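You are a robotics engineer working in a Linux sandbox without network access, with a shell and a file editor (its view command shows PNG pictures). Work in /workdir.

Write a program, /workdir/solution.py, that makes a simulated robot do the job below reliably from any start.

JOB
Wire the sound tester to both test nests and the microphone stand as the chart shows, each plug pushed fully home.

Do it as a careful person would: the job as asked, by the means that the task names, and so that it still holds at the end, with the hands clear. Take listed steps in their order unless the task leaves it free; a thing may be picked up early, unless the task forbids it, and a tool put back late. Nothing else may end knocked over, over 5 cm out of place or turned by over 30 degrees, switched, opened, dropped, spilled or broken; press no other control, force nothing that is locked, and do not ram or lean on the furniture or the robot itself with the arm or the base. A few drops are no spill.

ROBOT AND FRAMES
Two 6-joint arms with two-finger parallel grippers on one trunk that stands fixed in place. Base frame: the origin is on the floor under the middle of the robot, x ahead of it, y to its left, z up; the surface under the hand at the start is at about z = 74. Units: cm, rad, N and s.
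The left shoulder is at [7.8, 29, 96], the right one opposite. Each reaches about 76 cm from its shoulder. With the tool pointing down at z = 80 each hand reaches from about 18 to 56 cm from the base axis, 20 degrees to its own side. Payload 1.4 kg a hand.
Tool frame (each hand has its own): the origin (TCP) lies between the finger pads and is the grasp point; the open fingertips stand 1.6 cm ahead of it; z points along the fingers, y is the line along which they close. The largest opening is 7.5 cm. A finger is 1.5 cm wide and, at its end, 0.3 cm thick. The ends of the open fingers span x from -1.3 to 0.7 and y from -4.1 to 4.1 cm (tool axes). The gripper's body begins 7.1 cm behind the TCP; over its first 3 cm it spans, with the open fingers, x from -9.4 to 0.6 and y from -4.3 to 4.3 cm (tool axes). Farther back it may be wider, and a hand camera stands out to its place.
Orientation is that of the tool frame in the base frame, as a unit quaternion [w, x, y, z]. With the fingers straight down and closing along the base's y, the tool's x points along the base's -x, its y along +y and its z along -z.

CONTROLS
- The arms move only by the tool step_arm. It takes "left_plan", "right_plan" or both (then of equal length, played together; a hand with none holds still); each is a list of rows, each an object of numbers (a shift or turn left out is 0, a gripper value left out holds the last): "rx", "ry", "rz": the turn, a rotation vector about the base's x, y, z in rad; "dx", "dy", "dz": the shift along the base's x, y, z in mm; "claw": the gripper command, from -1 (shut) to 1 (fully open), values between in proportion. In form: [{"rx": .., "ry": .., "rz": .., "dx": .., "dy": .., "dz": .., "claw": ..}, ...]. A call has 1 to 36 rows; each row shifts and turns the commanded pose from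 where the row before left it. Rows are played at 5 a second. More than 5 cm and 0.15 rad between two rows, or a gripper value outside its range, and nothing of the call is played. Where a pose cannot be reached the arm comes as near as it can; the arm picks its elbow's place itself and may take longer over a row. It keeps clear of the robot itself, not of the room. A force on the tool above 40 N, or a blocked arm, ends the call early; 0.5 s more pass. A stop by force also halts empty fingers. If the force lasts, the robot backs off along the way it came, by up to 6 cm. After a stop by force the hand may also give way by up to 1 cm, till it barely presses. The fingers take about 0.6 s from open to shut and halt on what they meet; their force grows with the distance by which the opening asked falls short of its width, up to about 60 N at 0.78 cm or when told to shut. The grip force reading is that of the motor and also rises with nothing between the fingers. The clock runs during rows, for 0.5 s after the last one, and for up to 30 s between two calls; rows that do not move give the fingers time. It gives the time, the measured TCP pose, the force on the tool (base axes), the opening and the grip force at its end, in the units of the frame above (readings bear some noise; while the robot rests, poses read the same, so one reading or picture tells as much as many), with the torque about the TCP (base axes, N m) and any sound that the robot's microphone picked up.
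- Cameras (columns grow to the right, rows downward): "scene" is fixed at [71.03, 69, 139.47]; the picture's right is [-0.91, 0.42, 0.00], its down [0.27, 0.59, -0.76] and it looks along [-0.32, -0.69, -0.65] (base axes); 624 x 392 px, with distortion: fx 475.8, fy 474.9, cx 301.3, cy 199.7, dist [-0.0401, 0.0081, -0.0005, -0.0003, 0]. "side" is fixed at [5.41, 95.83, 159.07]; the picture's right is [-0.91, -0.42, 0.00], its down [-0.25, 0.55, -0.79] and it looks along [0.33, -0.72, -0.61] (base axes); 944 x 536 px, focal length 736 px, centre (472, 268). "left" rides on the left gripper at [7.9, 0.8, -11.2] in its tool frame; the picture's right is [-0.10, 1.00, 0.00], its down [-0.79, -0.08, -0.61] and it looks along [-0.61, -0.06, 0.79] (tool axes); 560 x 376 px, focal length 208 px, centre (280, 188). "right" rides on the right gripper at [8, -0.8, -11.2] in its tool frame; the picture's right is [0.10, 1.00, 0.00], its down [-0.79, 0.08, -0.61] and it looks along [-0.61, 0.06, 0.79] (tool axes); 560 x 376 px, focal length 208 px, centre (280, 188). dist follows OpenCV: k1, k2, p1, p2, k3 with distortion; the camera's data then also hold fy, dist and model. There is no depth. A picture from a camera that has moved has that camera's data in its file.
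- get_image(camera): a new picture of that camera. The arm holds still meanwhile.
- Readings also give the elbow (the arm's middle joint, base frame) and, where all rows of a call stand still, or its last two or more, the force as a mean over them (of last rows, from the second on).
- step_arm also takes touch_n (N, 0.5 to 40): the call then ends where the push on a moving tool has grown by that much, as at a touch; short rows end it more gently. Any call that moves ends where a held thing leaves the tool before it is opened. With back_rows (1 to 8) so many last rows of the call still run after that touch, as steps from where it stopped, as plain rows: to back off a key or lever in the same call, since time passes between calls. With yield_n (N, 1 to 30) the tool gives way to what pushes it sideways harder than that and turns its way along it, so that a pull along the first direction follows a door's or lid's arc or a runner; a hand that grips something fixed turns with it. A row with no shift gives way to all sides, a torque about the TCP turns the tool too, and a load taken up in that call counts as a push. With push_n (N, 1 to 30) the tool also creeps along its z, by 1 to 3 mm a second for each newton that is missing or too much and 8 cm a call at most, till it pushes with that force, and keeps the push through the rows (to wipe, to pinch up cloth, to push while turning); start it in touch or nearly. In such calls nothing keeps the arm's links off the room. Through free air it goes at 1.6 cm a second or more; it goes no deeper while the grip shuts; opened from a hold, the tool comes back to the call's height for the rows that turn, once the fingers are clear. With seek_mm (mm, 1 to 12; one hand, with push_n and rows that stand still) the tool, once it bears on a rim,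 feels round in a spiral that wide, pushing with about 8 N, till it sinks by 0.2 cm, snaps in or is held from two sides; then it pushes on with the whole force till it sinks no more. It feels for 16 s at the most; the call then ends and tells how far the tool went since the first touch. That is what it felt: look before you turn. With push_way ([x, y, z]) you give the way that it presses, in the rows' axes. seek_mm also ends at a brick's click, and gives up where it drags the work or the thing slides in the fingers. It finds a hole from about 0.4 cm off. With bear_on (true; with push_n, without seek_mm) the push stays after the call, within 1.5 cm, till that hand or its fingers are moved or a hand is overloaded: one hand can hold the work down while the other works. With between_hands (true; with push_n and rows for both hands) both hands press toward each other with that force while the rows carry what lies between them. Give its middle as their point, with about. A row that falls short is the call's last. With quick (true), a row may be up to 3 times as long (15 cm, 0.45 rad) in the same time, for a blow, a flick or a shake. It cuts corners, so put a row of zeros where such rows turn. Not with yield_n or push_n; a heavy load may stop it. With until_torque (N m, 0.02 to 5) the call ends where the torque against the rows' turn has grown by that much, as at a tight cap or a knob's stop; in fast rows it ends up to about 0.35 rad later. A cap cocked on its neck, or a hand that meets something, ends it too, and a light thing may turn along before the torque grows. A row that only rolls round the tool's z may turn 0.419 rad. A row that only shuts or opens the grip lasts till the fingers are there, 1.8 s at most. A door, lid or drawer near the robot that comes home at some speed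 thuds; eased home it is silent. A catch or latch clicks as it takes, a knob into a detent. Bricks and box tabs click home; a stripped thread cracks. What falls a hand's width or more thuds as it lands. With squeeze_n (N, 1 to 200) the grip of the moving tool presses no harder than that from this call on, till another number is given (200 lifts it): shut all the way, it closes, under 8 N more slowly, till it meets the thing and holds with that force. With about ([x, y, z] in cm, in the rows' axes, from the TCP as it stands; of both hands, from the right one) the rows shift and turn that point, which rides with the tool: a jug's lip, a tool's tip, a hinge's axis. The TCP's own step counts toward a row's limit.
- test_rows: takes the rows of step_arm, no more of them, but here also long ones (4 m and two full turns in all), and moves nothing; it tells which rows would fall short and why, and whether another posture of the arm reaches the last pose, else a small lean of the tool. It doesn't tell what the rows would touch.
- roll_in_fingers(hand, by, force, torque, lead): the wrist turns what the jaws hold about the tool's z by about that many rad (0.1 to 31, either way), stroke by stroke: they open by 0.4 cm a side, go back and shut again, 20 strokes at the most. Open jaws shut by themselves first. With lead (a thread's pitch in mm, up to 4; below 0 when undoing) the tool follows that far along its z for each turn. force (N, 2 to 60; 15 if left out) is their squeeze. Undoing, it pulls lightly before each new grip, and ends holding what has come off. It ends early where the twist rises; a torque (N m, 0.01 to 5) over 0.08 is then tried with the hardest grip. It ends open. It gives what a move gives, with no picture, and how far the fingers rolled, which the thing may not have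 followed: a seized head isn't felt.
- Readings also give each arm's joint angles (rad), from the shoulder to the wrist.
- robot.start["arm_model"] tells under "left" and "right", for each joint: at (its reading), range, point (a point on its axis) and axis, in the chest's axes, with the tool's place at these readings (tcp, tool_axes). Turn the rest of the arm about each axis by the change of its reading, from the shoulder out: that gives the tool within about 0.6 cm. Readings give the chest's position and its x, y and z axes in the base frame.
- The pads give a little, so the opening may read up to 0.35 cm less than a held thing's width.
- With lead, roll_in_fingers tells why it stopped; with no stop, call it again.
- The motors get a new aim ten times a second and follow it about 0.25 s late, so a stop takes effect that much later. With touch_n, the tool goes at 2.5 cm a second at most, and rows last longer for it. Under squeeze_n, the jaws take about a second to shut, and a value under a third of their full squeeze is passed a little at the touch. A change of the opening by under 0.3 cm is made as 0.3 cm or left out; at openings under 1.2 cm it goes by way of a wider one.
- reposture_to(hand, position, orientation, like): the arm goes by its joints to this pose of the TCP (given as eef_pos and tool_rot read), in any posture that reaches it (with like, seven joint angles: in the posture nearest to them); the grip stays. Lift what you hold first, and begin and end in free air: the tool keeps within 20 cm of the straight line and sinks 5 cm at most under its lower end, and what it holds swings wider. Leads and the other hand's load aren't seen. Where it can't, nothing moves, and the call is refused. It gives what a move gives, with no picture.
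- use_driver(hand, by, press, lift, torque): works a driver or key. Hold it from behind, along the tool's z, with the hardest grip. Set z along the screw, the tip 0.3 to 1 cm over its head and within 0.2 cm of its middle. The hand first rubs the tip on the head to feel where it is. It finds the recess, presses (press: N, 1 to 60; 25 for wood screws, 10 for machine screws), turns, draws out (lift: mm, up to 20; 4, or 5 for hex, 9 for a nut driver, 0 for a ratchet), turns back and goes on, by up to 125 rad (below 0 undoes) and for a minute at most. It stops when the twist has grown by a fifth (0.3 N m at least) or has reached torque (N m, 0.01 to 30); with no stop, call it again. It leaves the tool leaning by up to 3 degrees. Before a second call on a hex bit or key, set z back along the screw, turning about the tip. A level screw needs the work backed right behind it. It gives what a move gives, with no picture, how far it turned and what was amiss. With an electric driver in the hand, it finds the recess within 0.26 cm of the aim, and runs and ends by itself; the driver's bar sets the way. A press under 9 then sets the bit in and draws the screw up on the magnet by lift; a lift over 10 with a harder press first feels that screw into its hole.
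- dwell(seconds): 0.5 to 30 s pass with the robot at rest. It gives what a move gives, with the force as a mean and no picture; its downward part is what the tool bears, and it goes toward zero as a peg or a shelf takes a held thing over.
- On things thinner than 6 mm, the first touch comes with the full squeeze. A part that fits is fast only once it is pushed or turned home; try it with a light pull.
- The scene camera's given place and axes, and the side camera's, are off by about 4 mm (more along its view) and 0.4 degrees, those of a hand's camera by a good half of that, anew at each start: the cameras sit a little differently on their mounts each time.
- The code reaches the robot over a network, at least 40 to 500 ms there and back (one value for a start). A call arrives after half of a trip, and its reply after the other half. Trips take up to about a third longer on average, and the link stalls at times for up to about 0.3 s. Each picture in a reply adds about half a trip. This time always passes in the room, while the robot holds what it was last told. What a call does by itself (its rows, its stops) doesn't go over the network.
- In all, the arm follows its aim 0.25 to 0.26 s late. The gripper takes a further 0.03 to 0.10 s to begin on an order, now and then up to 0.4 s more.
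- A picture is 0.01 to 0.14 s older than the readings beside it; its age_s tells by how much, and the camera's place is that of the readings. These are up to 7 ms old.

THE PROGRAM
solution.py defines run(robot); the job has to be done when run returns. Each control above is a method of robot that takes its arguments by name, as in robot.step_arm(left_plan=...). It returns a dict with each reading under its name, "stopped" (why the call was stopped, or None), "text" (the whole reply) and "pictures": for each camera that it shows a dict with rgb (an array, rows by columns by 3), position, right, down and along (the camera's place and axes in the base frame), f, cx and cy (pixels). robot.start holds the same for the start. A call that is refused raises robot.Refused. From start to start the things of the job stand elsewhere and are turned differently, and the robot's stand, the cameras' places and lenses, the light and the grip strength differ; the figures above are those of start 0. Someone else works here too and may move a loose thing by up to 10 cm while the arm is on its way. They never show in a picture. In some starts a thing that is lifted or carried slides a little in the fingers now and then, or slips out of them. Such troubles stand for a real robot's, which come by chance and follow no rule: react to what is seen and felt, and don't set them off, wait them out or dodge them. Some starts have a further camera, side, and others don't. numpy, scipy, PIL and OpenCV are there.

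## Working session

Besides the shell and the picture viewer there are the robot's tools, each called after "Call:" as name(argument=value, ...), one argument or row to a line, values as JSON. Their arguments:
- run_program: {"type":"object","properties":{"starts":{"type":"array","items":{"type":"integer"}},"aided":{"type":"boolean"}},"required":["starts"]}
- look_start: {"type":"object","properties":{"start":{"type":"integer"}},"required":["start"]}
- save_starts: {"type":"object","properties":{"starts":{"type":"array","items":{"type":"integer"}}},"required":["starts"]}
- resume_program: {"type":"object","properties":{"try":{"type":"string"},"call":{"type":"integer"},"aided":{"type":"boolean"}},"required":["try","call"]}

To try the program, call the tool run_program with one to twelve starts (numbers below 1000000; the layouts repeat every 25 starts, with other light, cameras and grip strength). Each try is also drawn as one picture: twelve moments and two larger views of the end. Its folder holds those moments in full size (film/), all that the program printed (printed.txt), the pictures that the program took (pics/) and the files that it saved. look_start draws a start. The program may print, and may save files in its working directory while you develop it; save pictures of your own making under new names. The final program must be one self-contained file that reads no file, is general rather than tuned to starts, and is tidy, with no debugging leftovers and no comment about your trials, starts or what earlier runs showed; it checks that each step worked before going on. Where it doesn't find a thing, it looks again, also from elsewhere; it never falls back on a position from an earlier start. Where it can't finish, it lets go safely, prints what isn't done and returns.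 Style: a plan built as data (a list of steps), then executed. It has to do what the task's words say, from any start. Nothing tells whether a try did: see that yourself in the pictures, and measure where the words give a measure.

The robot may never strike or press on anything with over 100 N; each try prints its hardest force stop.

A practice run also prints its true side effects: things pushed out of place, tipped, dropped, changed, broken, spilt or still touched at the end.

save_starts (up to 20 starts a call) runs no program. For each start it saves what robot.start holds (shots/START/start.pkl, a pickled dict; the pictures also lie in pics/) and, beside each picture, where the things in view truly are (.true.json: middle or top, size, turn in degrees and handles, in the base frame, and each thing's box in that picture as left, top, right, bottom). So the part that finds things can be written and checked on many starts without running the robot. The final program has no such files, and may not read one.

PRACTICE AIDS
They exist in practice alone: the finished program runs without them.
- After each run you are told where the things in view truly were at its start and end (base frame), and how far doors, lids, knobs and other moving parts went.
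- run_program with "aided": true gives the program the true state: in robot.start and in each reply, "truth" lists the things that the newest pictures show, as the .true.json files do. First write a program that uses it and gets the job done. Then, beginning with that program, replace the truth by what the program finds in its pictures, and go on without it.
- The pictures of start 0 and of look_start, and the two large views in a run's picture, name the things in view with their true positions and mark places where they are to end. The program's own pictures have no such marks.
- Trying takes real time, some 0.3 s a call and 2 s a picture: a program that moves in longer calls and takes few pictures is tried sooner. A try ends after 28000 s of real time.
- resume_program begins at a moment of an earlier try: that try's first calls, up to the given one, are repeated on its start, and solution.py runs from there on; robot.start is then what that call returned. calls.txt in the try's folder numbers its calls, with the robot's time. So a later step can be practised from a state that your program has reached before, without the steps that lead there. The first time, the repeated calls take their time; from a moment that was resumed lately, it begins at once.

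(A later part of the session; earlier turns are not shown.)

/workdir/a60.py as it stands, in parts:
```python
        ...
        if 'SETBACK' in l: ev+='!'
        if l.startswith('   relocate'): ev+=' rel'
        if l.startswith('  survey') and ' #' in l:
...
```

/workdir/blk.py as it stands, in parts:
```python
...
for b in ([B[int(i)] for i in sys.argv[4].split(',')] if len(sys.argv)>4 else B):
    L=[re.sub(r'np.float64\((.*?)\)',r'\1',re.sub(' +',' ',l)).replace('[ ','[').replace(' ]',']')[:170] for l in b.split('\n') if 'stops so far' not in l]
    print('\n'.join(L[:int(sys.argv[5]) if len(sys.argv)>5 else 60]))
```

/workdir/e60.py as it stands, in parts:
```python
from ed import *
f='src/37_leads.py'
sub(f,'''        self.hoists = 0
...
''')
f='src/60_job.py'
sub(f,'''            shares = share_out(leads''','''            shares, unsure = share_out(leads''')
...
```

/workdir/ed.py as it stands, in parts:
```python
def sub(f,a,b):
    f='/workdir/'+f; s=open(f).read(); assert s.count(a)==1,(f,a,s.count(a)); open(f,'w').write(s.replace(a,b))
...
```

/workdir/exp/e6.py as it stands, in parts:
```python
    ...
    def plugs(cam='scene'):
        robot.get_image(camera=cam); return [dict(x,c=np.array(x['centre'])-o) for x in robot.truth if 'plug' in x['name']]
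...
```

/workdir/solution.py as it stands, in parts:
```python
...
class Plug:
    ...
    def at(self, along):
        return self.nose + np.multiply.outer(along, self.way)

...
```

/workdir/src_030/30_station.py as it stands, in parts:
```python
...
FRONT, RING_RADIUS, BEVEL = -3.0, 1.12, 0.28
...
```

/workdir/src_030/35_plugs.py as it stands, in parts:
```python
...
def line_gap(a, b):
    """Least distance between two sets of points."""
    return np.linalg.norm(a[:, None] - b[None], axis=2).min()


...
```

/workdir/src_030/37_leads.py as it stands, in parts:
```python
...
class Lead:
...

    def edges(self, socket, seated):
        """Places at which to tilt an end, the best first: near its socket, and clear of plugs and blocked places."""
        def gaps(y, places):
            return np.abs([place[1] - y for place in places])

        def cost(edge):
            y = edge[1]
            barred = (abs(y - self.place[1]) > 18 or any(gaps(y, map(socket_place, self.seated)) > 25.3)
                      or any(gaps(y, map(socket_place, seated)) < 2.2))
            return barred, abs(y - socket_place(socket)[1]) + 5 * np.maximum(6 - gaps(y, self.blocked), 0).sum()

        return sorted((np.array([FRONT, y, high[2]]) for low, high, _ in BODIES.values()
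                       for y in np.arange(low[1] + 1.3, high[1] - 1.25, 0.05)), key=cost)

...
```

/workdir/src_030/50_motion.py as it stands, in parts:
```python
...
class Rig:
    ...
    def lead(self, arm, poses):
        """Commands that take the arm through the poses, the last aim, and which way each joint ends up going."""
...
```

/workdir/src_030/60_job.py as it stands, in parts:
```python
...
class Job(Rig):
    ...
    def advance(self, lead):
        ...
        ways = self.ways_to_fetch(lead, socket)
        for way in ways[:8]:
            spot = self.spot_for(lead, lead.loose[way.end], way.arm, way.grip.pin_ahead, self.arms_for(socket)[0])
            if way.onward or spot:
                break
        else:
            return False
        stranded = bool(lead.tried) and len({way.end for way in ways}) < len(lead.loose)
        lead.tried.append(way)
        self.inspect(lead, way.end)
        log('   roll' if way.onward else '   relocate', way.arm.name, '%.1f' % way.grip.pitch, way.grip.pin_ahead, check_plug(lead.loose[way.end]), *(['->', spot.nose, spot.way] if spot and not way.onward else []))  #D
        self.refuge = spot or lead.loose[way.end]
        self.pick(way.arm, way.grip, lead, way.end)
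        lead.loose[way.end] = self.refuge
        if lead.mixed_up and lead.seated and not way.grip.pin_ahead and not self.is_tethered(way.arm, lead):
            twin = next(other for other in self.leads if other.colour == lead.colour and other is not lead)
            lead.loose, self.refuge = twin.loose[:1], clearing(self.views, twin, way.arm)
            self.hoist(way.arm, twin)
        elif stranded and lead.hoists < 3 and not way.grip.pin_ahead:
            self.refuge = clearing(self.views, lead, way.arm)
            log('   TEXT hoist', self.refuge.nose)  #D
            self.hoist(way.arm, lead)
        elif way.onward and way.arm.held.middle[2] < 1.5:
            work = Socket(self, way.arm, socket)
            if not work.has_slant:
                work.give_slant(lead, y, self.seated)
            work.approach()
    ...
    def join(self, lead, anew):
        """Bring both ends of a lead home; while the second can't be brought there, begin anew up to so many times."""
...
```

```bash
cd /workdir && python3 - <<'E'
from ed import *
f='src/37_leads.py'
sub(f,'''    def edges(self''','''    def crosses(self, other):
        """Whether two wholly loose leads may lie across each other, by how their cables run on from their plugs."""
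        def course(lead):
            points = np.concatenate([plug.at(-np.arange(0, 16, 0.5)) for plug in lead.loose])
            return points[points[:, 0] < max(FRONT, points[0, 0] + 1), :2]

        return sum(map(bool, self.loose + other.loose)) == 4 and line_gap(course(self), course(other)) < 3

    def edges(self''')
f='src/60_job.py'
sub(f,'''        lead.tried.append(way)
''','''        twin = next((other for other in self.leads if other.colour == lead.colour and other is not lead), None)
        tangled = twin and lead.crosses(twin) and not lead.hoists
        lead.tried.append(way)
''')
sub(f,'''            twin = next(other for other in self.leads if other.colour == lead.colour and other is not lead)
''','')
sub(f,'''elif stranded and lead.hoists < 3 and''','''elif (stranded or tangled) and lead.hoists < 3 and''')
E
./mk.sh d
```

```text
1835 solution.py
```

Call:
run_program(
  starts=[501,505,506,509,512,513,514,515,517,519,520,538],
  aided=true,
)

```text
start 501: the program ran to its end; ended at 1080 s after 615 calls; force stops 0; side effects: none; picture: runs/031_start501/film.png
truly, at the start (base frame, cm): red lead middle [42.3, 16.6, 74.3]; red plug middle [35.3, 22.1, 74.6], turned -71.0 degrees; red plug middle [37.0, 17.2, 74.6], turned -71.0 degrees; white lead middle [39.3, 2.2, 74.3]; white plug middle [29.3, 5.1, 74.6], turned -95.0 degrees; white plug middle [28.9, -0.1, 74.6], turned -96.0 degrees; white lead middle [34.3, -0.9, 74.6]; white plug middle [23.6, -4.9, 74.6], turned -56.0 degrees; white plug middle [26.5, -9.2, 74.6], turned -56.0 degrees; red lead middle [36.9, -15.5, 74.3]; red plug middle [26.2, -15.1, 74.6], turned -78.0 degrees; red plug middle [27.2, -20.1, 74.6], turned -79.0 degrees; yellow lead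 middle [40.0, -32.2, 74.3]; yellow plug middle [29.3, -35.5, 74.7], turned -63.0 degrees; yellow plug middle [31.6, -40.1, 74.7], turned -63.0 degrees; test speaker middle [58.8, -26.0, 80.6], turned -90.0 degrees
truly, at the end (base frame, cm): red lead middle [47.8, 7.3, 82.5]; red plug middle [48.0, 15.4, 79.7], turned -97.0 degrees; red plug middle [48.0, 5.1, 80.3], turned -127.0 degrees; white lead middle [47.4, 9.4, 81.9]; white plug middle [48.0, 20.6, 79.5], turned -166.0 degrees; white plug middle [48.0, 0.5, 80.1], turned -134.0 degrees; white lead middle [50.5, -17.1, 86.0]; white plug middle [48.0, -28.6, 79.5], turned 154.0 degrees; white plug middle [48.0, -3.9, 80.1], turned 42.0 degrees; red lead middle [52.1, -18.0, 85.3]; red plug middle [48.0, -8.6, 80.3], turned -110.0 degrees; red plug middle [48.0, -23.4, 79.7], turned -93.0 degrees; yellow lead middle [52.1, -26.1, 86.4]; yellow plug middle [48.0, -13.0, 79.3], turned -95.0 degrees; yellow plug middle [48.0, -38.2, 78.7], turned -109.0 degrees; test speaker middle [58.8, -26.0, 80.6], turned -90.0 degrees
All leads are plugged in.

start 505: the program ran to its end; ended at 1577 s after 795 calls; force stops 0; side effects: none; picture: runs/031_start505/film.png
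truly, at the start (base frame, cm): red lead middle [41.0, 15.6, 74.3]; red plug middle [30.8, 20.2, 74.6], turned -101.0 degrees; red plug middle [29.8, 15.1, 74.6], turned -101.0 degrees; white lead middle [47.2, 3.9, 75.5]; white plug middle [40.6, 2.4, 74.6], turned -83.0 degrees; white plug middle [41.2, -2.7, 74.6], turned -83.0 degrees; white lead middle [40.0, 2.3, 74.5]; white plug middle [29.8, 7.2, 74.6], turned -104.0 degrees; white plug middle [28.5, 2.2, 74.6], turned -104.0 degrees; red lead middle [37.7, -11.5, 74.3]; red plug middle [27.1, -12.8, 74.6], turned -69.0 degrees; red plug middle [28.9, -17.6, 74.6], turned -69.0 degrees; yellow lead middle [47.0, -24.6, 74.3]; yellow plug middle [38.4, -21.6, 74.7], turned -88.0 degrees; yellow plug middle [38.6, -26.8, 74.7], turned -88.0 degrees; test speaker middle [63.8, -21.0, 80.6], turned -90.0 degrees
truly, at the end (base frame, cm): red lead middle [56.3, 14.6, 89.9]; red plug middle [53.0, 20.4, 79.7], turned -106.0 degrees; red plug middle [53.1, 10.0, 80.3], turned -67.0 degrees; white lead middle [50.5, -10.8, 85.5]; white plug middle [53.0, 1.0, 80.1], turned -74.0 degrees; white plug middle [53.0, -23.6, 79.5], turned 17.0 degrees; white lead middle [52.0, 14.3, 81.0]; white plug middle [53.0, 5.5, 80.1], turned 164.0 degrees; white plug middle [53.0, 25.6, 79.5], turned 24.0 degrees; red lead middle [54.0, -9.5, 89.8]; red plug middle [53.0, -3.5, 80.3], turned -110.0 degrees; red plug middle [53.0, -18.4, 79.7], turned -66.0 degrees; yellow lead middle [53.7, -20.5, 87.4]; yellow plug middle [53.0, -8.0, 79.3], turned -37.0 degrees; yellow plug middle [53.0, -33.2, 78.7], turned -91.0 degrees
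white lead: the plug is held too near its nose
All leads are plugged in.

start 506: the program ran to its end; ended at 980 s after 574 calls; force stops 0; side effects: none; picture: runs/031_start506/film.png
truly, at the start (base frame, cm): red lead middle [35.4, 16.7, 74.3]; red plug middle [24.3, 16.0, 74.6], turned -73.0 degrees; red plug middle [25.8, 11.0, 74.6], turned -73.0 degrees; white lead middle [46.0, 1.4, 74.9]; white plug middle [38.2, 4.7, 74.6], turned -108.0 degrees; white plug middle [36.7, -0.3, 74.6], turned -108.0 degrees; white lead middle [37.2, 4.5, 74.3]; white plug middle [25.9, 3.7, 74.6], turned -73.0 degrees; white plug middle [27.5, -1.3, 74.6], turned -73.0 degrees; red lead middle [45.2, -18.6, 74.3]; red plug middle [35.1, -17.2, 74.6], turned -65.0 degrees; red plug middle [37.3, -21.8, 74.6], turned -65.0 degrees; yellow lead middle [43.4, -34.7, 74.3]; yellow plug middle [32.1, -36.3, 74.7], turned -81.0 degrees; yellow plug middle [32.9, -41.4, 74.7], turned -81.0 degrees; test speaker middle [63.8, -26.0, 80.6], turned -90.0 degrees
truly, at the end (base frame, cm): red lead middle [56.3, 10.3, 82.2]; red plug middle [53.0, 15.4, 79.7], turned -115.0 degrees; red plug middle [53.0, 5.0, 80.3], turned -39.0 degrees; white lead middle [53.4, 10.7, 83.4]; white plug middle [53.0, 20.6, 79.5], turned -74.0 degrees; white plug middle [53.0, 0.5, 80.1], turned -111.0 degrees; white lead middle [53.4, -16.6, 83.6]; white plug middle [53.0, -4.0, 80.1], turned 82.0 degrees; white plug middle [53.0, -28.6, 79.5], turned 28.0 degrees; red lead middle [52.4, -19.0, 82.0]; red plug middle [53.0, -8.5, 80.3], turned -131.0 degrees; red plug middle [53.0, -23.4, 79.7], turned -94.0 degrees; yellow lead middle [56.6, -26.8, 83.8]; yellow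 plug middle [53.0, -13.0, 79.3], turned -134.0 degrees; yellow plug middle [53.0, -38.2, 78.7], turned -109.0 degrees
All leads are plugged in.

start 509: the program ran to its end; ended at 1666 s after 841 calls; force stops 0; side effects: none; picture: runs/031_start509/film.png
truly, at the start (base frame, cm): red lead middle [40.1, 19.7, 74.2]; red plug middle [30.5, 23.9, 74.6], turned -86.0 degrees; red plug middle [30.9, 18.7, 74.6], turned -86.0 degrees; white lead middle [40.3, 7.2, 75.5]; white plug middle [30.1, 8.6, 74.6], turned -78.0 degrees; white plug middle [31.5, 3.2, 74.6], turned -78.0 degrees; white lead middle [31.9, 4.4, 74.3]; white plug middle [20.5, 3.7, 74.6], turned -73.0 degrees; white plug middle [22.0, -1.3, 74.6], turned -73.0 degrees; red lead middle [34.5, -12.9, 74.3]; red plug middle [24.4, -9.4, 74.6], turned -95.0 degrees; red plug middle [23.9, -14.5, 74.6], turned -95.0 degrees; yellow lead middle [38.4, -31.5, 74.3]; yellow plug middle [28.6, -29.3, 74.7], turned -114.0 degrees; yellow plug middle [26.5, -34.0, 74.7], turned -114.0 degrees; test speaker middle [58.8, -21.0, 80.6], turned -90.0 degrees
truly, at the end (base frame, cm): red lead middle [48.7, 15.4, 81.5]; red plug middle [48.0, 20.4, 79.7], turned -94.0 degrees; red plug middle [48.0, 10.0, 80.3], turned -84.0 degrees; white lead middle [48.2, 15.3, 88.7]; white plug middle [48.0, 25.6, 79.5], turned -143.0 degrees; white plug middle [48.0, 5.5, 80.1], turned -113.0 degrees; white lead middle [45.2, -11.1, 81.9]; white plug middle [48.0, -23.6, 79.5], turned -126.0 degrees; white plug middle [48.0, 1.0, 80.1], turned -60.0 degrees; red lead middle [49.5, -9.1, 85.3]; red plug middle [48.0, -3.5, 80.3], turned -86.0 degrees; red plug middle [48.0, -18.4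, 79.7], turned -65.0 degrees; yellow lead middle [51.2, -21.9, 85.4]; yellow plug middle [48.0, -8.0, 79.3], turned -54.0 degrees; yellow plug middle [48.0, -33.2, 78.7], turned -103.0 degrees; test speaker middle [58.8, 23.0, 80.6], turned -90.0 degrees
white lead: the plug isn't where it was
white lead: the pin doesn't find the hole
All leads are plugged in.

start 512: the program ran to its end; ended at 1308 s after 745 calls; force stops 0; side effects: none; picture: runs/031_start512/film.png
truly, at the start (base frame, cm): red lead middle [46.3, 34.5, 74.2]; red plug middle [39.7, 39.9, 74.6], turned -116.0 degrees; red plug middle [37.5, 35.2, 74.6], turned -116.0 degrees; white lead middle [44.9, 21.0, 74.4]; white plug middle [35.5, 25.2, 74.6], turned -98.0 degrees; white plug middle [34.8, 20.1, 74.6], turned -98.0 degrees; white lead middle [37.9, 19.8, 74.3]; white plug middle [26.6, 20.8, 74.6], turned -82.0 degrees; white plug middle [27.3, 15.6, 74.6], turned -82.0 degrees; red lead middle [37.1, -3.9, 74.4]; red plug middle [29.7, 3.8, 74.6], turned -123.0 degrees; red plug middle [27.0, -0.4, 74.6], turned -120.0 degrees; yellow lead middle [42.1, -11.5, 74.4]; yellow plug middle [30.8, -12.3, 74.7], turned -68.0 degrees; yellow plug middle [30.7, -17.7, 74.7], turned -75.0 degrees; test speaker middle [63.8, 38.0, 80.6], turned -90.0 degrees
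truly, at the end (base frame, cm): red lead middle [54.5, 32.5, 87.6]; red plug middle [53.0, 35.4, 79.7], turned -76.0 degrees; red plug middle [53.0, 25.0, 80.3], turned -51.0 degrees; white lead middle [53.9, 29.1, 81.6]; white plug middle [53.1, 40.6, 79.5], turned -179.0 degrees; white plug middle [53.0, 20.5, 80.1], turned -110.0 degrees; white lead middle [54.3, 3.3, 82.7]; white plug middle [53.0, 16.0, 80.1], turned 134.0 degrees; white plug middle [53.0, -8.6, 79.5], turned -58.0 degrees; red lead middle [56.8, 1.7, 83.9]; red plug middle [53.0, -3.4, 79.7], turned 145.0 degrees; red plug middle [53.0, 11.5, 80.3], turned 77.0 degrees; yellow lead middle [56.8, -6.2, 83.1]; yellow plug middle [53.0, 7.0, 79.3], turned -131.0 degrees; yellow plug middle [53.0, -18.2, 78.7], turned -86.0 degrees; test speaker middle [63.8, 38.0, 80.6], turned -90.0 degrees
All leads are plugged in.

start 513: the program ran to its end; ended at 2026 s after 1068 calls; force stops 0; side effects: none; picture: runs/031_start513/film.png
truly, at the start (base frame, cm): red lead middle [40.3, 31.6, 74.3]; red plug middle [33.3, 40.4, 74.6], turned -100.0 degrees; red plug middle [32.3, 35.4, 74.6], turned -100.0 degrees; white lead middle [36.9, 14.7, 74.3]; white plug middle [26.3, 18.6, 74.6], turned -97.0 degrees; white plug middle [26.3, 13.5, 74.6], turned -98.0 degrees; white lead middle [33.2, 8.2, 74.4]; white plug middle [21.8, 7.1, 74.6], turned -72.0 degrees; white plug middle [23.5, 2.2, 74.6], turned -71.0 degrees; red lead middle [33.5, -13.6, 74.3]; red plug middle [24.7, -7.5, 74.6], turned -111.0 degrees; red plug middle [22.8, -12.3, 74.6], turned -111.0 degrees; yellow lead middle [39.6, -25.1, 74.3]; yellow plug middle [28.7, -22.2, 74.7], turned -92.0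 degrees; yellow plug middle [28.5, -27.4, 74.7], turned -92.0 degrees; test speaker middle [58.8, 33.0, 80.6], turned -90.0 degrees
truly, at the end (base frame, cm): red lead middle [51.2, 24.4, 82.6]; red plug middle [48.0, 30.4, 79.7], turned -95.0 degrees; red plug middle [48.1, 20.0, 80.3], turned -57.0 degrees; white lead middle [46.8, 24.0, 81.3]; white plug middle [48.0, 15.5, 80.1], turned 81.0 degrees; white plug middle [48.0, 35.6, 79.5], turned 16.0 degrees; white lead middle [47.9, -0.4, 84.7]; white plug middle [48.0, 11.0, 80.1], turned -152.0 degrees; white plug middle [48.0, -13.6, 79.5], turned 119.0 degrees; red lead middle [48.0, -3.8, 82.2]; red plug middle [48.0, 6.5, 80.3], turned 54.0 degrees; red plug middle [48.0, -8.4, 79.7], turned -56.0 degrees; yellow lead middle [48.3, -11.6, 81.2]; yellow plug middle [48.0, 2.0, 79.3], turned -84.0 degrees; yellow plug middle [48.0, -23.2, 78.7], turned -74.0 degrees; test speaker middle [58.8, 33.0, 80.6], turned -90.0 degrees
white lead: something holds the hand back
white lead: something holds the hand back
white lead: the plug doesn't snap in
white lead: the plug doesn't snap in
white lead: the plug doesn't snap in
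white lead: the plug doesn't snap in
white lead: the plug doesn't snap in
All leads are plugged in.

start 514: the program ran to its end; ended at 1199 s after 701 calls; force stops 0; side effects: none; picture: runs/031_start514/film.png
truly, at the start (base frame, cm): red lead middle [46.1, 31.3, 74.3]; red plug middle [38.2, 37.3, 74.6], turned -67.0 degrees; red plug middle [40.2, 32.5, 74.6], turned -67.0 degrees; white lead middle [37.5, 14.0, 74.3]; white plug middle [29.3, 21.4, 74.6], turned -118.0 degrees; white plug middle [26.9, 16.8, 74.6], turned -118.0 degrees; white lead middle [48.5, 7.8, 77.9]; white plug middle [38.7, 10.6, 74.6], turned -70.0 degrees; white plug middle [40.5, 5.7, 74.6], turned -70.0 degrees; red lead middle [37.0, -2.0, 74.3]; red plug middle [28.2, 4.2, 74.6], turned -111.0 degrees; red plug middle [26.4, -0.6, 74.6], turned -111.0 degrees; yellow lead middle [39.5, -14.0, 74.3]; yellow plug middle [27.7, -11.1, 74.7], turned -92.0 degrees; yellow plug middle [27.5, -16.3, 74.7], turned -92.0 degrees; test speaker middle [63.8, -11.0, 80.6], turned -90.0 degrees
truly, at the end (base frame, cm): red lead middle [54.5, 20.4, 83.4]; red plug middle [53.0, 30.4, 79.7], turned -94.0 degrees; red plug middle [53.0, 20.1, 80.3], turned -110.0 degrees; white lead middle [51.4, 23.4, 81.4]; white plug middle [53.0, 15.5, 80.1], turned -118.0 degrees; white plug middle [53.0, 35.6, 79.5], turned -20.0 degrees; white lead middle [53.0, 0.3, 82.2]; white plug middle [53.0, 11.0, 80.1], turned -13.0 degrees; white plug middle [53.0, -13.6, 79.5], turned -9.0 degrees; red lead middle [54.3, -3.7, 88.2]; red plug middle [53.0, 6.5, 80.3], turned -107.0 degrees; red plug middle [53.1, -8.4, 79.7], turned -2.0 degrees; yellow lead middle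 [53.3, -10.1, 88.4]; yellow plug middle [53.0, -23.2, 78.7], turned -71.0 degrees; yellow plug middle [53.0, 2.0, 79.3], turned 81.0 degrees; test speaker middle [63.8, 33.0, 80.6], turned -90.0 degrees
All leads are plugged in.

start 515: the program ran to its end; ended at 996 s after 565 calls; force stops 0; side effects: none; picture: runs/031_start515/film.png
truly, at the start (base frame, cm): red lead middle [46.3, 15.0, 74.3]; red plug middle [37.5, 17.1, 74.6], turned -57.0 degrees; red plug middle [40.4, 12.8, 74.6], turned -57.0 degrees; white lead middle [36.1, 4.2, 74.4]; white plug middle [26.7, 10.0, 74.6], turned -110.0 degrees; white plug middle [25.3, 5.0, 74.6], turned -106.0 degrees; white lead middle [38.3, -3.5, 74.4]; white plug middle [27.7, -2.9, 74.6], turned -80.0 degrees; white plug middle [27.2, -7.9, 74.6], turned -79.0 degrees; red lead middle [47.4, -19.5, 74.2]; red plug middle [40.5, -17.2, 74.6], turned -92.0 degrees; red plug middle [40.4, -22.4, 74.6], turned -92.0 degrees; yellow lead middle [42.6, -31.4, 74.3]; yellow plug middle [32.5, -30.3, 74.7], turned -99.0 degrees; yellow plug middle [31.7, -35.4, 74.7], turned -99.0 degrees; test speaker middle [63.8, -26.0, 80.6], turned -90.0 degrees
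truly, at the end (base frame, cm): red lead middle [55.4, 8.0, 83.2]; red plug middle [53.0, 15.4, 79.7], turned -98.0 degrees; red plug middle [53.0, 5.0, 80.3], turned -127.0 degrees; white lead middle [52.9, 8.4, 82.4]; white plug middle [53.0, 20.6, 79.5], turned 142.0 degrees; white plug middle [53.0, 0.5, 80.1], turned 46.0 degrees; white lead middle [51.7, -15.3, 82.5]; white plug middle [53.0, -4.0, 80.1], turned 24.0 degrees; white plug middle [53.0, -28.6, 79.5], turned 64.0 degrees; red lead middle [52.9, -16.4, 88.0]; red plug middle [53.0, -8.6, 80.3], turned -38.0 degrees; red plug middle [53.0, -23.3, 79.7], turned -91.0 degrees; yellow lead middle [56.1, -25.3, 87.5]; yellow plug middle [53.0, -13.0, 79.3], turned -79.0 degrees; yellow plug middle [53.0, -38.2, 78.7], turned -110.0 degrees
All leads are plugged in.

start 517: the program ran to its end; ended at 1009 s after 589 calls; force stops 0; side effects: none; picture: runs/031_start517/film.png
truly, at the start (base frame, cm): red lead middle [41.8, 19.8, 74.2]; red plug middle [33.2, 22.7, 74.6], turned -69.0 degrees; red plug middle [35.0, 17.9, 74.6], turned -69.0 degrees; white lead middle [41.3, 5.8, 74.3]; white plug middle [34.7, 8.6, 74.6], turned -110.0 degrees; white plug middle [32.9, 3.8, 74.6], turned -110.0 degrees; white lead middle [29.2, 4.3, 74.3]; white plug middle [21.0, 10.4, 74.6], turned -64.0 degrees; white plug middle [23.2, 5.7, 74.6], turned -64.0 degrees; red lead middle [39.7, -14.7, 74.3]; red plug middle [29.5, -13.6, 74.6], turned -79.0 degrees; red plug middle [30.5, -18.7, 74.6], turned -79.0 degrees; yellow lead middle [42.4, -42.4, 74.1]; yellow plug middle [34.4, -33.2, 74.7], turned -128.0 degrees; yellow plug middle [31.3, -37.3, 74.7], turned -128.0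 degrees; test speaker middle [58.8, -21.0, 80.6], turned -90.0 degrees
truly, at the end (base frame, cm): red lead middle [49.1, 11.9, 85.0]; red plug middle [48.0, 20.4, 79.7], turned -100.0 degrees; red plug middle [48.0, 10.0, 80.3], turned -122.0 degrees; white lead middle [47.0, -9.4, 81.9]; white plug middle [48.0, 1.0, 80.1], turned -115.0 degrees; white plug middle [48.1, -23.6, 79.5], turned 54.0 degrees; white lead middle [45.3, 14.4, 81.0]; white plug middle [48.0, 5.5, 80.1], turned -113.0 degrees; white plug middle [48.0, 25.6, 79.5], turned -105.0 degrees; red lead middle [50.1, -11.5, 89.0]; red plug middle [48.0, -3.5, 80.3], turned -85.0 degrees; red plug middle [48.0, -18.4, 79.7], turned -82.0 degrees; yellow lead middle [48.9, -22.2, 81.2]; yellow plug middle [48.0, -8.0, 79.3], turned -108.0 degrees; yellow plug middle [48.0, -33.2, 78.7], turned -85.0 degrees; test speaker middle [58.8, 23.0, 80.6], turned -90.0 degrees
All leads are plugged in.

start 519: the program ran to its end; ended at 1148 s after 602 calls; force stops 0; side effects: none; picture: runs/031_start519/film.png
truly, at the start (base frame, cm): red lead middle [38.2, 31.3, 74.3]; red plug middle [30.0, 38.8, 74.6], turned -119.0 degrees; red plug middle [27.5, 34.3, 74.6], turned -119.0 degrees; white lead middle [41.8, 19.5, 74.3]; white plug middle [35.1, 22.0, 74.6], turned -114.0 degrees; white plug middle [33.0, 17.3, 74.6], turned -114.0 degrees; white lead middle [38.1, 9.7, 74.2]; white plug middle [27.1, 11.8, 74.6], turned -83.0 degrees; white plug middle [27.7, 6.7, 74.6], turned -83.0 degrees; red lead middle [30.5, 2.0, 74.3]; red plug middle [19.9, 0.6, 74.6], turned -68.0 degrees; red plug middle [21.8, -4.3, 74.6], turned -69.0 degrees; yellow lead middle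 [38.2, -13.8, 74.3]; yellow plug middle [26.9, -17.8, 74.7], turned -63.0 degrees; yellow plug middle [29.3, -22.4, 74.7], turned -63.0 degrees; test speaker middle [58.8, 38.0, 80.6], turned -90.0 degrees
truly, at the end (base frame, cm): red lead middle [53.4, 30.5, 86.0]; red plug middle [48.0, 35.4, 79.7], turned -73.0 degrees; red plug middle [48.0, 25.0, 80.3], turned -35.0 degrees; white lead middle [47.9, 29.4, 82.3]; white plug middle [48.0, 40.6, 79.5], turned -67.0 degrees; white plug middle [48.0, 20.5, 80.1], turned -115.0 degrees; white lead middle [45.4, 4.1, 81.5]; white plug middle [48.0, -8.6, 79.5], turned -73.0 degrees; white plug middle [48.0, 16.0, 80.1], turned 170.0 degrees; red lead middle [48.1, 5.5, 83.1]; red plug middle [48.0, 11.5, 80.3], turned -179.0 degrees; red plug middle [48.0, -3.4, 79.7], turned -68.0 degrees; yellow lead middle [51.6, -6.1, 84.3]; yellow plug middle [48.0, 7.0, 79.3], turned 108.0 degrees; yellow plug middle [48.0, -18.2, 78.7], turned -84.0 degrees; test speaker middle [58.8, 38.0, 80.6], turned -90.0 degrees
All leads are plugged in.

start 520: the program ran to its end; ended at 2320 s after 1360 calls; force stops 1, the hardest at 53 N; side effects: none; picture: runs/031_start520/film.png
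truly, at the start (base frame, cm): red lead middle [47.0, 20.7, 74.2]; red plug middle [39.5, 25.7, 74.6], turned -82.0 degrees; red plug middle [40.3, 20.6, 74.6], turned -82.0 degrees; white lead middle [43.6, 4.6, 74.3]; white plug middle [35.4, 8.4, 74.6], turned -124.0 degrees; white plug middle [32.6, 4.1, 74.6], turned -124.0 degrees; white lead middle [46.8, -4.6, 74.2]; white plug middle [39.0, -0.4, 74.6], turned -86.0 degrees; white plug middle [39.4, -5.6, 74.6], turned -86.0 degrees; red lead middle [33.6, -6.7, 74.3]; red plug middle [25.0, 0.5, 74.6], turned -97.0 degrees; red plug middle [24.4, -4.7, 74.6], turned -97.0 degrees; yellow lead middle [46.9, -26.0, 74.3]; yellow plug middle [39.3, -23.4, 74.7], turned -107.0 degrees; yellow plug middle [37.7, -28.3, 74.7], turned -107.0 degrees; test speaker middle [63.8, -21.0, 80.6], turned -90.0 degrees
truly, at the end (base frame, cm): red lead middle [50.4, 12.7, 80.1]; red plug middle [53.1, 20.4, 79.8], turned -96.0 degrees; red plug middle [53.0, 10.0, 80.4], turned -100.0 degrees; white lead middle [51.3, 17.3, 81.6]; white plug middle [53.0, 25.6, 79.5], turned 60.0 degrees; white plug middle [53.0, 5.5, 80.1], turned 57.0 degrees; white lead middle [52.5, -12.9, 83.1]; white plug middle [53.0, -23.6, 79.5], turned -109.0 degrees; white plug middle [53.0, 1.0, 80.1], turned -142.0 degrees; red lead middle [54.3, -10.6, 82.1]; red plug middle [53.0, -18.4, 79.7], turned -157.0 degrees; red plug middle [53.1, -3.5, 80.3], turned -71.0 degrees; yellow lead middle [52.6, -21.6, 87.2]; yellow plug middle [53.0, -8.0, 79.3], turned -37.0 degrees; yellow plug middle [53.0, -33.2, 78.7], turned -103.0 degrees; test speaker middle [63.8, -21.0, 80.6], turned -90.0 degrees
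red lead: there is no plug between the fingers
white lead: the plug doesn't snap in
left arm: something holds the hand back
left arm: something holds the hand back
stopped in row 5 (left hand): the arm was blocked; the commanded pose is now the measured one
white lead: something holds the hand back
left arm: something holds the hand back
left arm: something holds the hand back
white lead: the fingers can't get down to the plug
white lead: the fingers can't get down to the plug
white lead: stopped in row 10 (left hand): the force on the tool passed its limit at 53 N (the readings are from after the stop); the commanded pose is now the measured one
white lead: the plug won't tilt in the fingers
white lead: the plug won't tilt in the fingers
white lead: the plug is held too near its nose
white lead: the plug won't tilt in the fingers
white lead: the plug won't tilt in the fingers
All leads are plugged in.

start 538: the program ran to its end; ended at 1389 s after 754 calls; force stops 0; side effects: none; picture: runs/031_start538/film.png
truly, at the start (base frame, cm): red lead middle [40.3, 31.6, 74.3]; red plug middle [33.3, 40.4, 74.6], turned -100.0 degrees; red plug middle [32.3, 35.4, 74.6], turned -100.0 degrees; white lead middle [36.9, 14.7, 74.3]; white plug middle [26.3, 18.6, 74.6], turned -97.0 degrees; white plug middle [26.3, 13.5, 74.6], turned -98.0 degrees; white lead middle [33.2, 8.2, 74.4]; white plug middle [21.8, 7.1, 74.6], turned -72.0 degrees; white plug middle [23.5, 2.2, 74.6], turned -71.0 degrees; red lead middle [33.5, -13.6, 74.3]; red plug middle [24.7, -7.5, 74.6], turned -111.0 degrees; red plug middle [22.8, -12.3, 74.6], turned -111.0 degrees; yellow lead middle [39.6, -25.1, 74.3]; yellow plug middle [28.7, -22.2, 74.7],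 turned -92.0 degrees; yellow plug middle [28.5, -27.4, 74.7], turned -92.0 degrees; test speaker middle [58.8, 33.0, 80.6], turned -90.0 degrees
truly, at the end (base frame, cm): red lead middle [51.4, 24.5, 82.6]; red plug middle [48.0, 30.4, 79.7], turned -89.0 degrees; red plug middle [48.0, 20.0, 80.3], turned -58.0 degrees; white lead middle [45.7, -1.1, 81.3]; white plug middle [48.0, 11.0, 80.1], turned -1.0 degrees; white plug middle [48.0, -13.6, 79.5], turned 65.0 degrees; white lead middle [52.2, 27.8, 86.9]; white plug middle [48.0, 35.6, 79.5], turned -20.0 degrees; white plug middle [48.0, 15.5, 80.1], turned -99.0 degrees; red lead middle [49.0, -2.5, 82.4]; red plug middle [48.1, 6.5, 80.4], turned 72.0 degrees; red plug middle [48.0, -8.4, 79.7], turned -55.0 degrees; yellow lead middle [49.2, -11.8, 81.2]; yellow plug middle [48.0, 2.0, 79.3], turned -75.0 degrees; yellow plug middle [48.0, -23.2, 78.7], turned -74.0 degrees; test speaker middle [58.8, 33.0, 80.6], turned -90.0 degrees
white lead: something holds the hand back
white lead: something holds the hand back
white lead: something holds the hand back
white lead: something holds the hand back
white lead: something holds the hand back
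white lead: something holds the hand back
white lead: something holds the hand back
white lead: something holds the hand back
All leads are plugged in.
```

```bash
cd /workdir && cp -r src src_031; cat > wl.py <<'E'
"wl.py run start [from pattern]: compact log"
import sys,re
T=open('runs/%s_start%s/out.txt'%tuple(sys.argv[1:3])).read().replace('np.float64','').split('\n')
pat=sys.argv[3] if len(sys.argv)>3 else 'AUDIO'
i=[k for k,l in enumerate(T) if l.startswith('== ') and pat in l][0]-1; out=''
for l in T[i:]:
    s=l.strip()
    if s.startswith('survey'): out+='\nS%s #%s '%(s.split()[1],s.split(' #')[1])
    elif s.startswith('== '): out+='['+s[3:].split(' t=')[0].replace('tester ','T').replace('nest ','N').replace('AUDIO','A')+'] '
    elif s.startswith(('roll','relocate')): out+=' '.join(s.split()[:4]).replace(' False','')+' '+s.split()[5]+' '
    elif s.startswith('SETBACK'): out+='!!'+s[8:40]+' '
    elif s.startswith('TEXT') and 'snap' not in s: out+='<'+s[5:34]+'> '
    elif s.startswith('before'): out+='t'
    elif s.startswith('peck'): out+='.'
    elif s.startswith('snapped'): out+='OK ' if 'True' in s else 'nosnap '
    elif s.startswith('margins'): out+='m%.1f '%min(map(float,re.findall(r'[\d.]+',s)))
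print(sys.argv[2],out)
E
for s in 501 505 506 509 512 513 538; do python3 wl.py 031 $s; done
```

```text
501 
S1 #303 w (-25,-1,34)1.0 (-23,-6,34)1.0 | w (-20,9,-5)0.9 (-20,4,-6)0.8 [TA 2] roll right 0.0 w(-25.4,-1.5,34)0.96 <hoist [-24.  -18.    0.6]> 
S1 #325 w (-24,-18,26)1.0 (-16,8,-90)0.7 | w (-20,9,-6)0.9 (-20,4,-4)0.9 m1.4 [TA 2] roll left 0.0 w(-16.0,7.6,-90)0.67 t......OK 
S1 #440 w (-21,-13,65)1.0 | w (-20,9,-3)0.9 (-20,4,-6)1.0 [N2 A] roll right 0.0 w(-20.7,-13.1,65)0.99 t.OK 
S1 #489 w (-20,9,-2)0.9 (-20,4,-5)0.9 [TA 1] roll left 0.0 w(-20.4,4.1,-5)0.95 tt..OK 
S1 #569 w (-20,10,-22)0.9 [N1 A] roll left 0.0 w(-19.7,10.1,-22)0.94 t.OK 
505 
S1 #336 w (-14,2,-1)0.9 (-13,-4,8)0.8 | w (-24,7,-15)0.8 (-26,2,-13)0.9 [TA 2] roll left 0.0 w(-13.7,1.7,-1)0.98 <hoist [-24.   14.    0.6]> 
S1 #362 w (-24,14,-56)0.9 (-18,-2,40)0.9 | w (-7,-1,-92)0.9 (-14,-3,-40)0.9 m1.0 [TA 2] roll left 0.0 w(-23.9,13.7,-54)0.43 t......OK 
S1 #464 w (-17,-2,39)0.9 | w (-7,-1,-92)0.9 (-14,-3,-39)0.8 [N2 A] roll right 0.0 w(-16.8,-2.5,37)0.90 <tethered True [-18.37 -30.85 > t.OK 
S1 #530 w (-6,-2,-100)0.9 (-14,-3,-46)0.9 [TA 1] roll left 0.0 w(-14.0,-2.7,-45)0.67 t!!the plug is held too near its no 
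S2 #581 w (-7,6,-150)0.9 (-20,7,-15)1.0 [TA 1] roll left 0.0 w(-20.2,7.4,-14)0.91 t.OK 
S2 #637 w (-5,8,-66)0.8 [N1 A] [unplug TA 1 [-24.   16.    0.6]] <653 heard: pop> 
S1 #664 w (-23,16,-48)1.0 (-25,-2,93)0.9 [TA 1] roll left 0.0 w(-23.4,15.6,-49)0.85 <hoist [-24.   28.    0.6]> 
S1 #685 w (-24,28,-46)1.0 (-25,8,94)1.0 [N1 A] roll left 0.0 w(-23.8,28.0,-45)0.90 t.OK 
S1 #732 w (-22,5,35)0.9 [TA 1] roll left 0.0 w(-22.1,4.7,35)0.93 t...OK 
506 
S1 #336 w (-27,2,17)1.0 (-28,7,16)1.0 | w (-18,4,-19)0.7 (-16,9,-17)0.9 [TA 2] roll right 0.0 w(-26.8,2.3,17)0.97 <hoist [-24.  -14.    0.6]> 
S1 #362 w (-23,-14,76)1.0 (-16,9,-90)0.9 | w (-18,4,-1)0.8 (-14,9,0)0.8 m1.3 [TA 2] roll left 0.0 w(-15.9,8.3,-92)0.64 t.OK 
S1 #418 w (-22,-16,-11)0.9 | w (-18,4,-2)0.9 (-14,9,0)0.9 [N2 A] roll right 0.0 w(-21.7,-15.9,-12)0.96 t.OK 
S1 #472 w (-18,4,-2)1.0 (-14,9,0)0.8 [TA 1] roll left 0.0 w(-17.8,3.9,-2)0.94 t.OK 
S1 #525 w (-15,8,-13)1.0 [N1 A] roll left 0.0 w(-15.1,7.8,-13)1.00 t.OK 
509 
S1 #323 w (-29,2,16)1.0 (-27,-3,16)1.0 | w (-19,7,13)0.8 (-18,2,12)1.0 [TA 2] roll left 0.0 w(-28.7,2.4,16)0.97 !!the plug isn't where it was 
S1 #338 w (-29,2,16)1.0 (-27,-3,16)1.0 | w (-19,7,12)0.8 (-18,2,11)1.0 [TA 2] roll left -0.3 w(-27.2,-2.5,16)0.98 <hoist [-24.   20.    0.6]> 
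S2 #364 w (-24,19,-91)1.0 (-18,-5,82)0.8 | w (-19,7,9)0.9 (-19,-1,19)0.8 m1.2 [TA 2] roll left 0.0 w(-23.8,18.8,-91)0.97 t..............!!the pin doesn't find the hole 
S2 #576 w (-19,21,-106)1.0 (-15,-2,77)0.9 | w (-19,7,8)1.0 (-19,-0,21)0.9 m1.3 [TA 2] roll left 0.0 w(-18.7,20.8,-106)0.98 t....OK 
S1 #661 w (-16,-2,52)0.8 | w (-19,7,8)0.9 (-19,-0,19)1.0 m2.9 [N2 A] roll right 0.0 w(-15.9,-2.0,53)0.95 <tethered True [-19.41 -32.22 > t..OK 
S1 #731 w (-19,7,8)0.9 (-19,-1,20)0.9 [TA 1] roll left 0.0 w(-19.3,-0.5,20)0.96 t.OK 
S2 #788 w (-11,8,19)0.9 [N1 A] roll left 0.3 w(-11.5,7.5,0)0.98 t.OK 
512 
S1 #332 w (-28,5,7)0.9 (-27,-0,7)0.9 | w (-19,4,-8)0.9 (-19,10,-8)0.9 [TA 2] roll left 0.0 w(-27.7,4.6,8)0.98 <hoist [-24.   -6.    0.6]> 
S1 #356 w (-24,-6,-61)1.0 (-19,-26,68)1.0 | w (-20,4,-70)0.9 (-19,10,-59)0.9 [N2 A] roll right 0.0 w(-19.1,-25.7,68)0.96 t.OK 
S1 #402 w (-20,-7,9)0.9 | w (-20,4,-70)0.9 (-19,10,-60)0.9 [TA 2] roll left 0.0 w(-20.5,-7.2,6)0.97 t..............OK 
S1 #571 w (-20,4,-70)0.9 (-19,9,-60)0.9 [TA 1] roll left 0.0 w(-19.8,4.3,-70)0.93 t.OK 
S1 #619 w (-17,10,-27)1.0 [N1 A] roll left 0.0 w(-17.5,9.8,-26)0.96 t.........OK 
513 
S1 #336 w (-27,-4,18)0.9 (-26,-9,19)1.0 | w (-23,3,-6)0.9 (-23,8,-8)0.9 [TA 2] roll left 0.0 w(-27.3,-4.2,18)0.95 <hoist [-24.   20.    0.6]> 
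S1 #360 w (-24,21,-73)0.8 (-17,-3,87)0.9 | w (-20,10,-78)0.9 (-18,8,-63)0.7 m0.0 [TA 2] !!something holds the hand back 
S3 #371 w (-24,20,-72)0.9 (-17,-3,87)1.0 | w (-20,10,-78)0.9 (-18,7,-61)0.7 [TA 2] !!something holds the hand back 
S3 #382 w (-24,20,-72)1.0 (-17,-3,87)1.0 | w (-20,10,-78)0.9 (-18,7,-61)0.7 [TA 2] roll left -0.3 w(-17.2,-2.7,88)0.99 t.OK 
S1 #435 w (-17,18,19)0.9 | w (-20,10,-78)0.8 (-18,7,-63)0.9 [N2 A] relocate left 0.0 w(-17.2,18.3,1)0.97 <tethered True [-20.62  31.78 > 
S1 #463 w (-14,-12,52)0.9 | w (-20,10,-78)0.8 (-18,8,-63)0.9 [N2 A] roll right 0.0 w(-13.9,-11.7,50)0.43 t.nosnap !!the plug doesn't snap in 
S1 #536 w (-16,-16,11)0.9 | w (-20,10,-78)0.9 (-18,8,-63)0.9 [N2 A] roll right 0.0 w(-16.4,-16.2,11)0.98 t.nosnap !!the plug doesn't snap in 
S1 #605 w (-20,-18,12)1.0 | w (-20,10,-79)0.8 (-18,8,-63)0.9 [N2 A] roll right 0.0 w(-20.5,-18.0,13)0.98 t.nosnap !!the plug doesn't snap in 
S1 #682 w (-20,-14,-3)0.9 | w (-20,10,-78)0.8 (-18,7,-63)0.8 [N2 A] roll right 0.0 w(-19.9,-14.4,-4)0.97 t.nosnap !!the plug doesn't snap in [unplug TA 2 [-24.   14.    0.6]] <760 heard: pop> 
S2 #773 w (-19,13,-71)0.9 (-21,-3,60)1.0 | w (-20,10,-73)0.7 (-18,7,-62)0.8 m0.6 [TA 2] roll left 0.0 w(-21.3,-2.9,60)0.95 t.OK 
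S1 #822 w (-17,12,50)0.8 | w (-20,10,-78)0.8 (-18,7,-64)0.8 m1.9 [N2 A] relocate left 0.0 w(-17.3,12.0,49)0.48 <tethered True [-20.4   31.73 > 
S1 #851 w (-18,-16,44)0.9 | w (-20,10,-79)0.8 (-18,7,-64)0.8 [N2 A] roll right -0.3 w(-18.3,-16.0,44)1.00 t.nosnap !!the plug doesn't snap in 
S1 #915 w (-15,-19,-18)0.9 | w (-20,10,-78)0.8 (-18,7,-64)0.8 [N2 A] roll right 0.0 w(-15.2,-19.2,-18)0.95 t.OK 
S1 #969 w (-20,10,-78)0.9 (-18,7,-63)0.9 [TA 1] roll left 0.0 w(-19.7,10.0,-78)0.90 t.OK 
S1 #1019 w (-17,8,-27)0.9 [N1 A] roll left 0.0 w(-17.3,8.0,-27)0.93 t.OK 
538 
S1 #345 w (-26,-9,18)0.9 (-27,-4,18)0.9 | w (-23,3,-6)0.9 (-23,8,-7)0.8 [TA 2] roll left 0.0 w(-27.3,-4.2,18)0.95 <hoist [-24.   20.    0.6]> 
S2 #373 w (-23,19,-92)0.9 (-20,10,-78)0.9 | w (-18,-3,78)1.0 (-18,8,-61)0.9 m0.6 [TA 2] !!something holds the hand back 
S2 #383 w (-24,19,-91)0.9 (-21,10,-78)0.9 | w (-18,-3,79)1.0 (-18,7,-61)0.9 [TA 2] roll left 0.0 w(-20.5,10.3,-78)0.94 t.OK 
S2 #435 w (-24,19,-91)0.9 | w (-18,-3,79)1.0 (-18,8,-61)0.9 [N2 A] !!something holds the hand back 
S2 #445 w (-24,19,-91)0.9 | w (-18,-3,77)0.9 (-18,8,-61)0.9 [N2 A] !!something holds the hand back 
S2 #455 w (-24,19,-91)0.9 | w (-18,-3,78)0.9 (-18,8,-63)0.9 [N2 A] !!something holds the hand back 
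S2 #465 w (-24,19,-93)0.9 | w (-18,-2,78)0.9 (-18,8,-62)0.9 [N2 A] !!something holds the hand back 
S2 #475 w (-24,19,-91)0.9 | w (-18,-3,79)1.0 (-18,8,-61)0.9 [N2 A] !!something holds the hand back [unplug TA 2 [-24.    6.    0.6]] <494 heard: pop> 
S2 #508 w (-24,6,-82)0.9 (-24,-12,116)1.0 | w (-11,-2,95)0.9 (-23,19,-96)0.9 m0.0 [TA 2] roll left 0.0 w(-23.8,5.8,-82)0.93 t.OK 
S2 #557 w (-24,-13,24)0.9 | w (-11,-2,96)0.7 (-23,19,-96)0.9 [N2 A] roll right 0.0 w(-23.9,-12.7,24)0.95 <tethered True [-18.06 -30.71 > t..OK 
S1 #627 w (-11,-3,95)0.9 (-24,19,-91)0.9 [TA 1] !!something holds the hand back 
S1 #635 w (-11,-3,95)0.9 (-24,19,-93)0.9 [TA 1] !!something holds the hand back 
S1 #643 w (-11,-3,96)0.9 (-23,19,-95)0.9 [TA 1] relocate right 0.3 w(-10.7,-2.7,96)0.86 
S1 #667 w (-17,-2,67)0.9 (-23,19,-97)0.9 [TA 1] roll left 0.0 w(-16.8,-2.3,67)0.91 t.OK 
S1 #712 w (-16,17,-78)0.9 [N1 A] roll left 0.0 w(-16.5,16.8,-78)0.92 t.OK 
```

```bash
cd /workdir && ls && cat mk.sh && wc -l src/* final_030.py && diff -r src src_030
```

```text
__pycache__
a1.py
a10.py
a11.py
a12.py
a13.py
a14.py
a15.py
a16.py
a17.py
a18.py
a19.py
a2.py
a20.py
a21.py
a22.py
a23.py
a24.py
a25.py
a26.py
a27.py
a28.py
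a29.py
a3.py
a30.py
a31.py
a32.py
a33.py
a34.py
a35.py
a36.py
a37.py
a38.py
a39.py
a4.py
a40.py
a41.py
a42.py
a43.py
a44.py
a45.py
a46.py
a47.py
a48.py
a49.py
a5.py
a50.py
a51.py
a52.py
a53.py
a54.py
a55.py
a56.py
a57.py
a58.py
a59.py
a6.py
a60.py
a61.py
a62.py
a7.py
a8.py
a9.py
att.py
blk.py
cam.py
cl.py
dev.py
e60.py
ed.py
exp
fin.py
final_030.py
ins.py
kin.py
mk.sh
mont.py
pics
pk.py
res.py
rolls.py
runs
rv.py
shots
solution.py
src
src_011
src_013
src_015
src_016
src_017
src_019
src_023
src_026
src_030
src_031
start0
tmp
v.py
wl.py
#!/bin/bash
# mk.sh [d]  -> solution.py (d: with the logging lines)
cd /workdir
if [ -n "$1" ]; then cat src/*.py exp/dbg.py > solution.py; else cat src/*.py | grep -v '#D$' > solution.py; fi
python3 -m py_compile solution.py && wc -l solution.py
    52 src/10_base.py
    91 src/20_view.py
   203 src/30_station.py
   212 src/35_plugs.py
   136 src/37_leads.py
   177 src/40_arm.py
   132 src/50_motion.py
    86 src/55_grips.py
   288 src/58_insertion.py
   390 src/60_job.py
  1729 final_030.py
  3496 total
diff -r src/37_leads.py src_030/37_leads.py
31,38d30
<     def crosses(self, other):
<         """Whether two wholly loose leads may lie across each other, by how their cables run on from their plugs."""
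<         def course(lead):
<             points = np.concatenate([plug.at(-np.arange(0, 16, 0.5)) for plug in lead.loose])
<             return points[points[:, 0] < max(FRONT, points[0, 0] + 1), :2]
< 
<         return sum(map(bool, self.loose + other.loose)) == 4 and line_gap(course(self), course(other)) < 3
< 
diff -r src/60_job.py src_030/60_job.py
227,228d226
<         twin = next((other for other in self.leads if other.colour == lead.colour and other is not lead), None)
<         tangled = twin and lead.crosses(twin) and not lead.hoists
235a234
>             twin = next(other for other in self.leads if other.colour == lead.colour and other is not lead)
238c237
<         elif (stranded or tangled) and lead.hoists < 3 and not way.grip.pin_ahead:
---
>         elif stranded and lead.hoists < 3 and not way.grip.pin_ahead:
```

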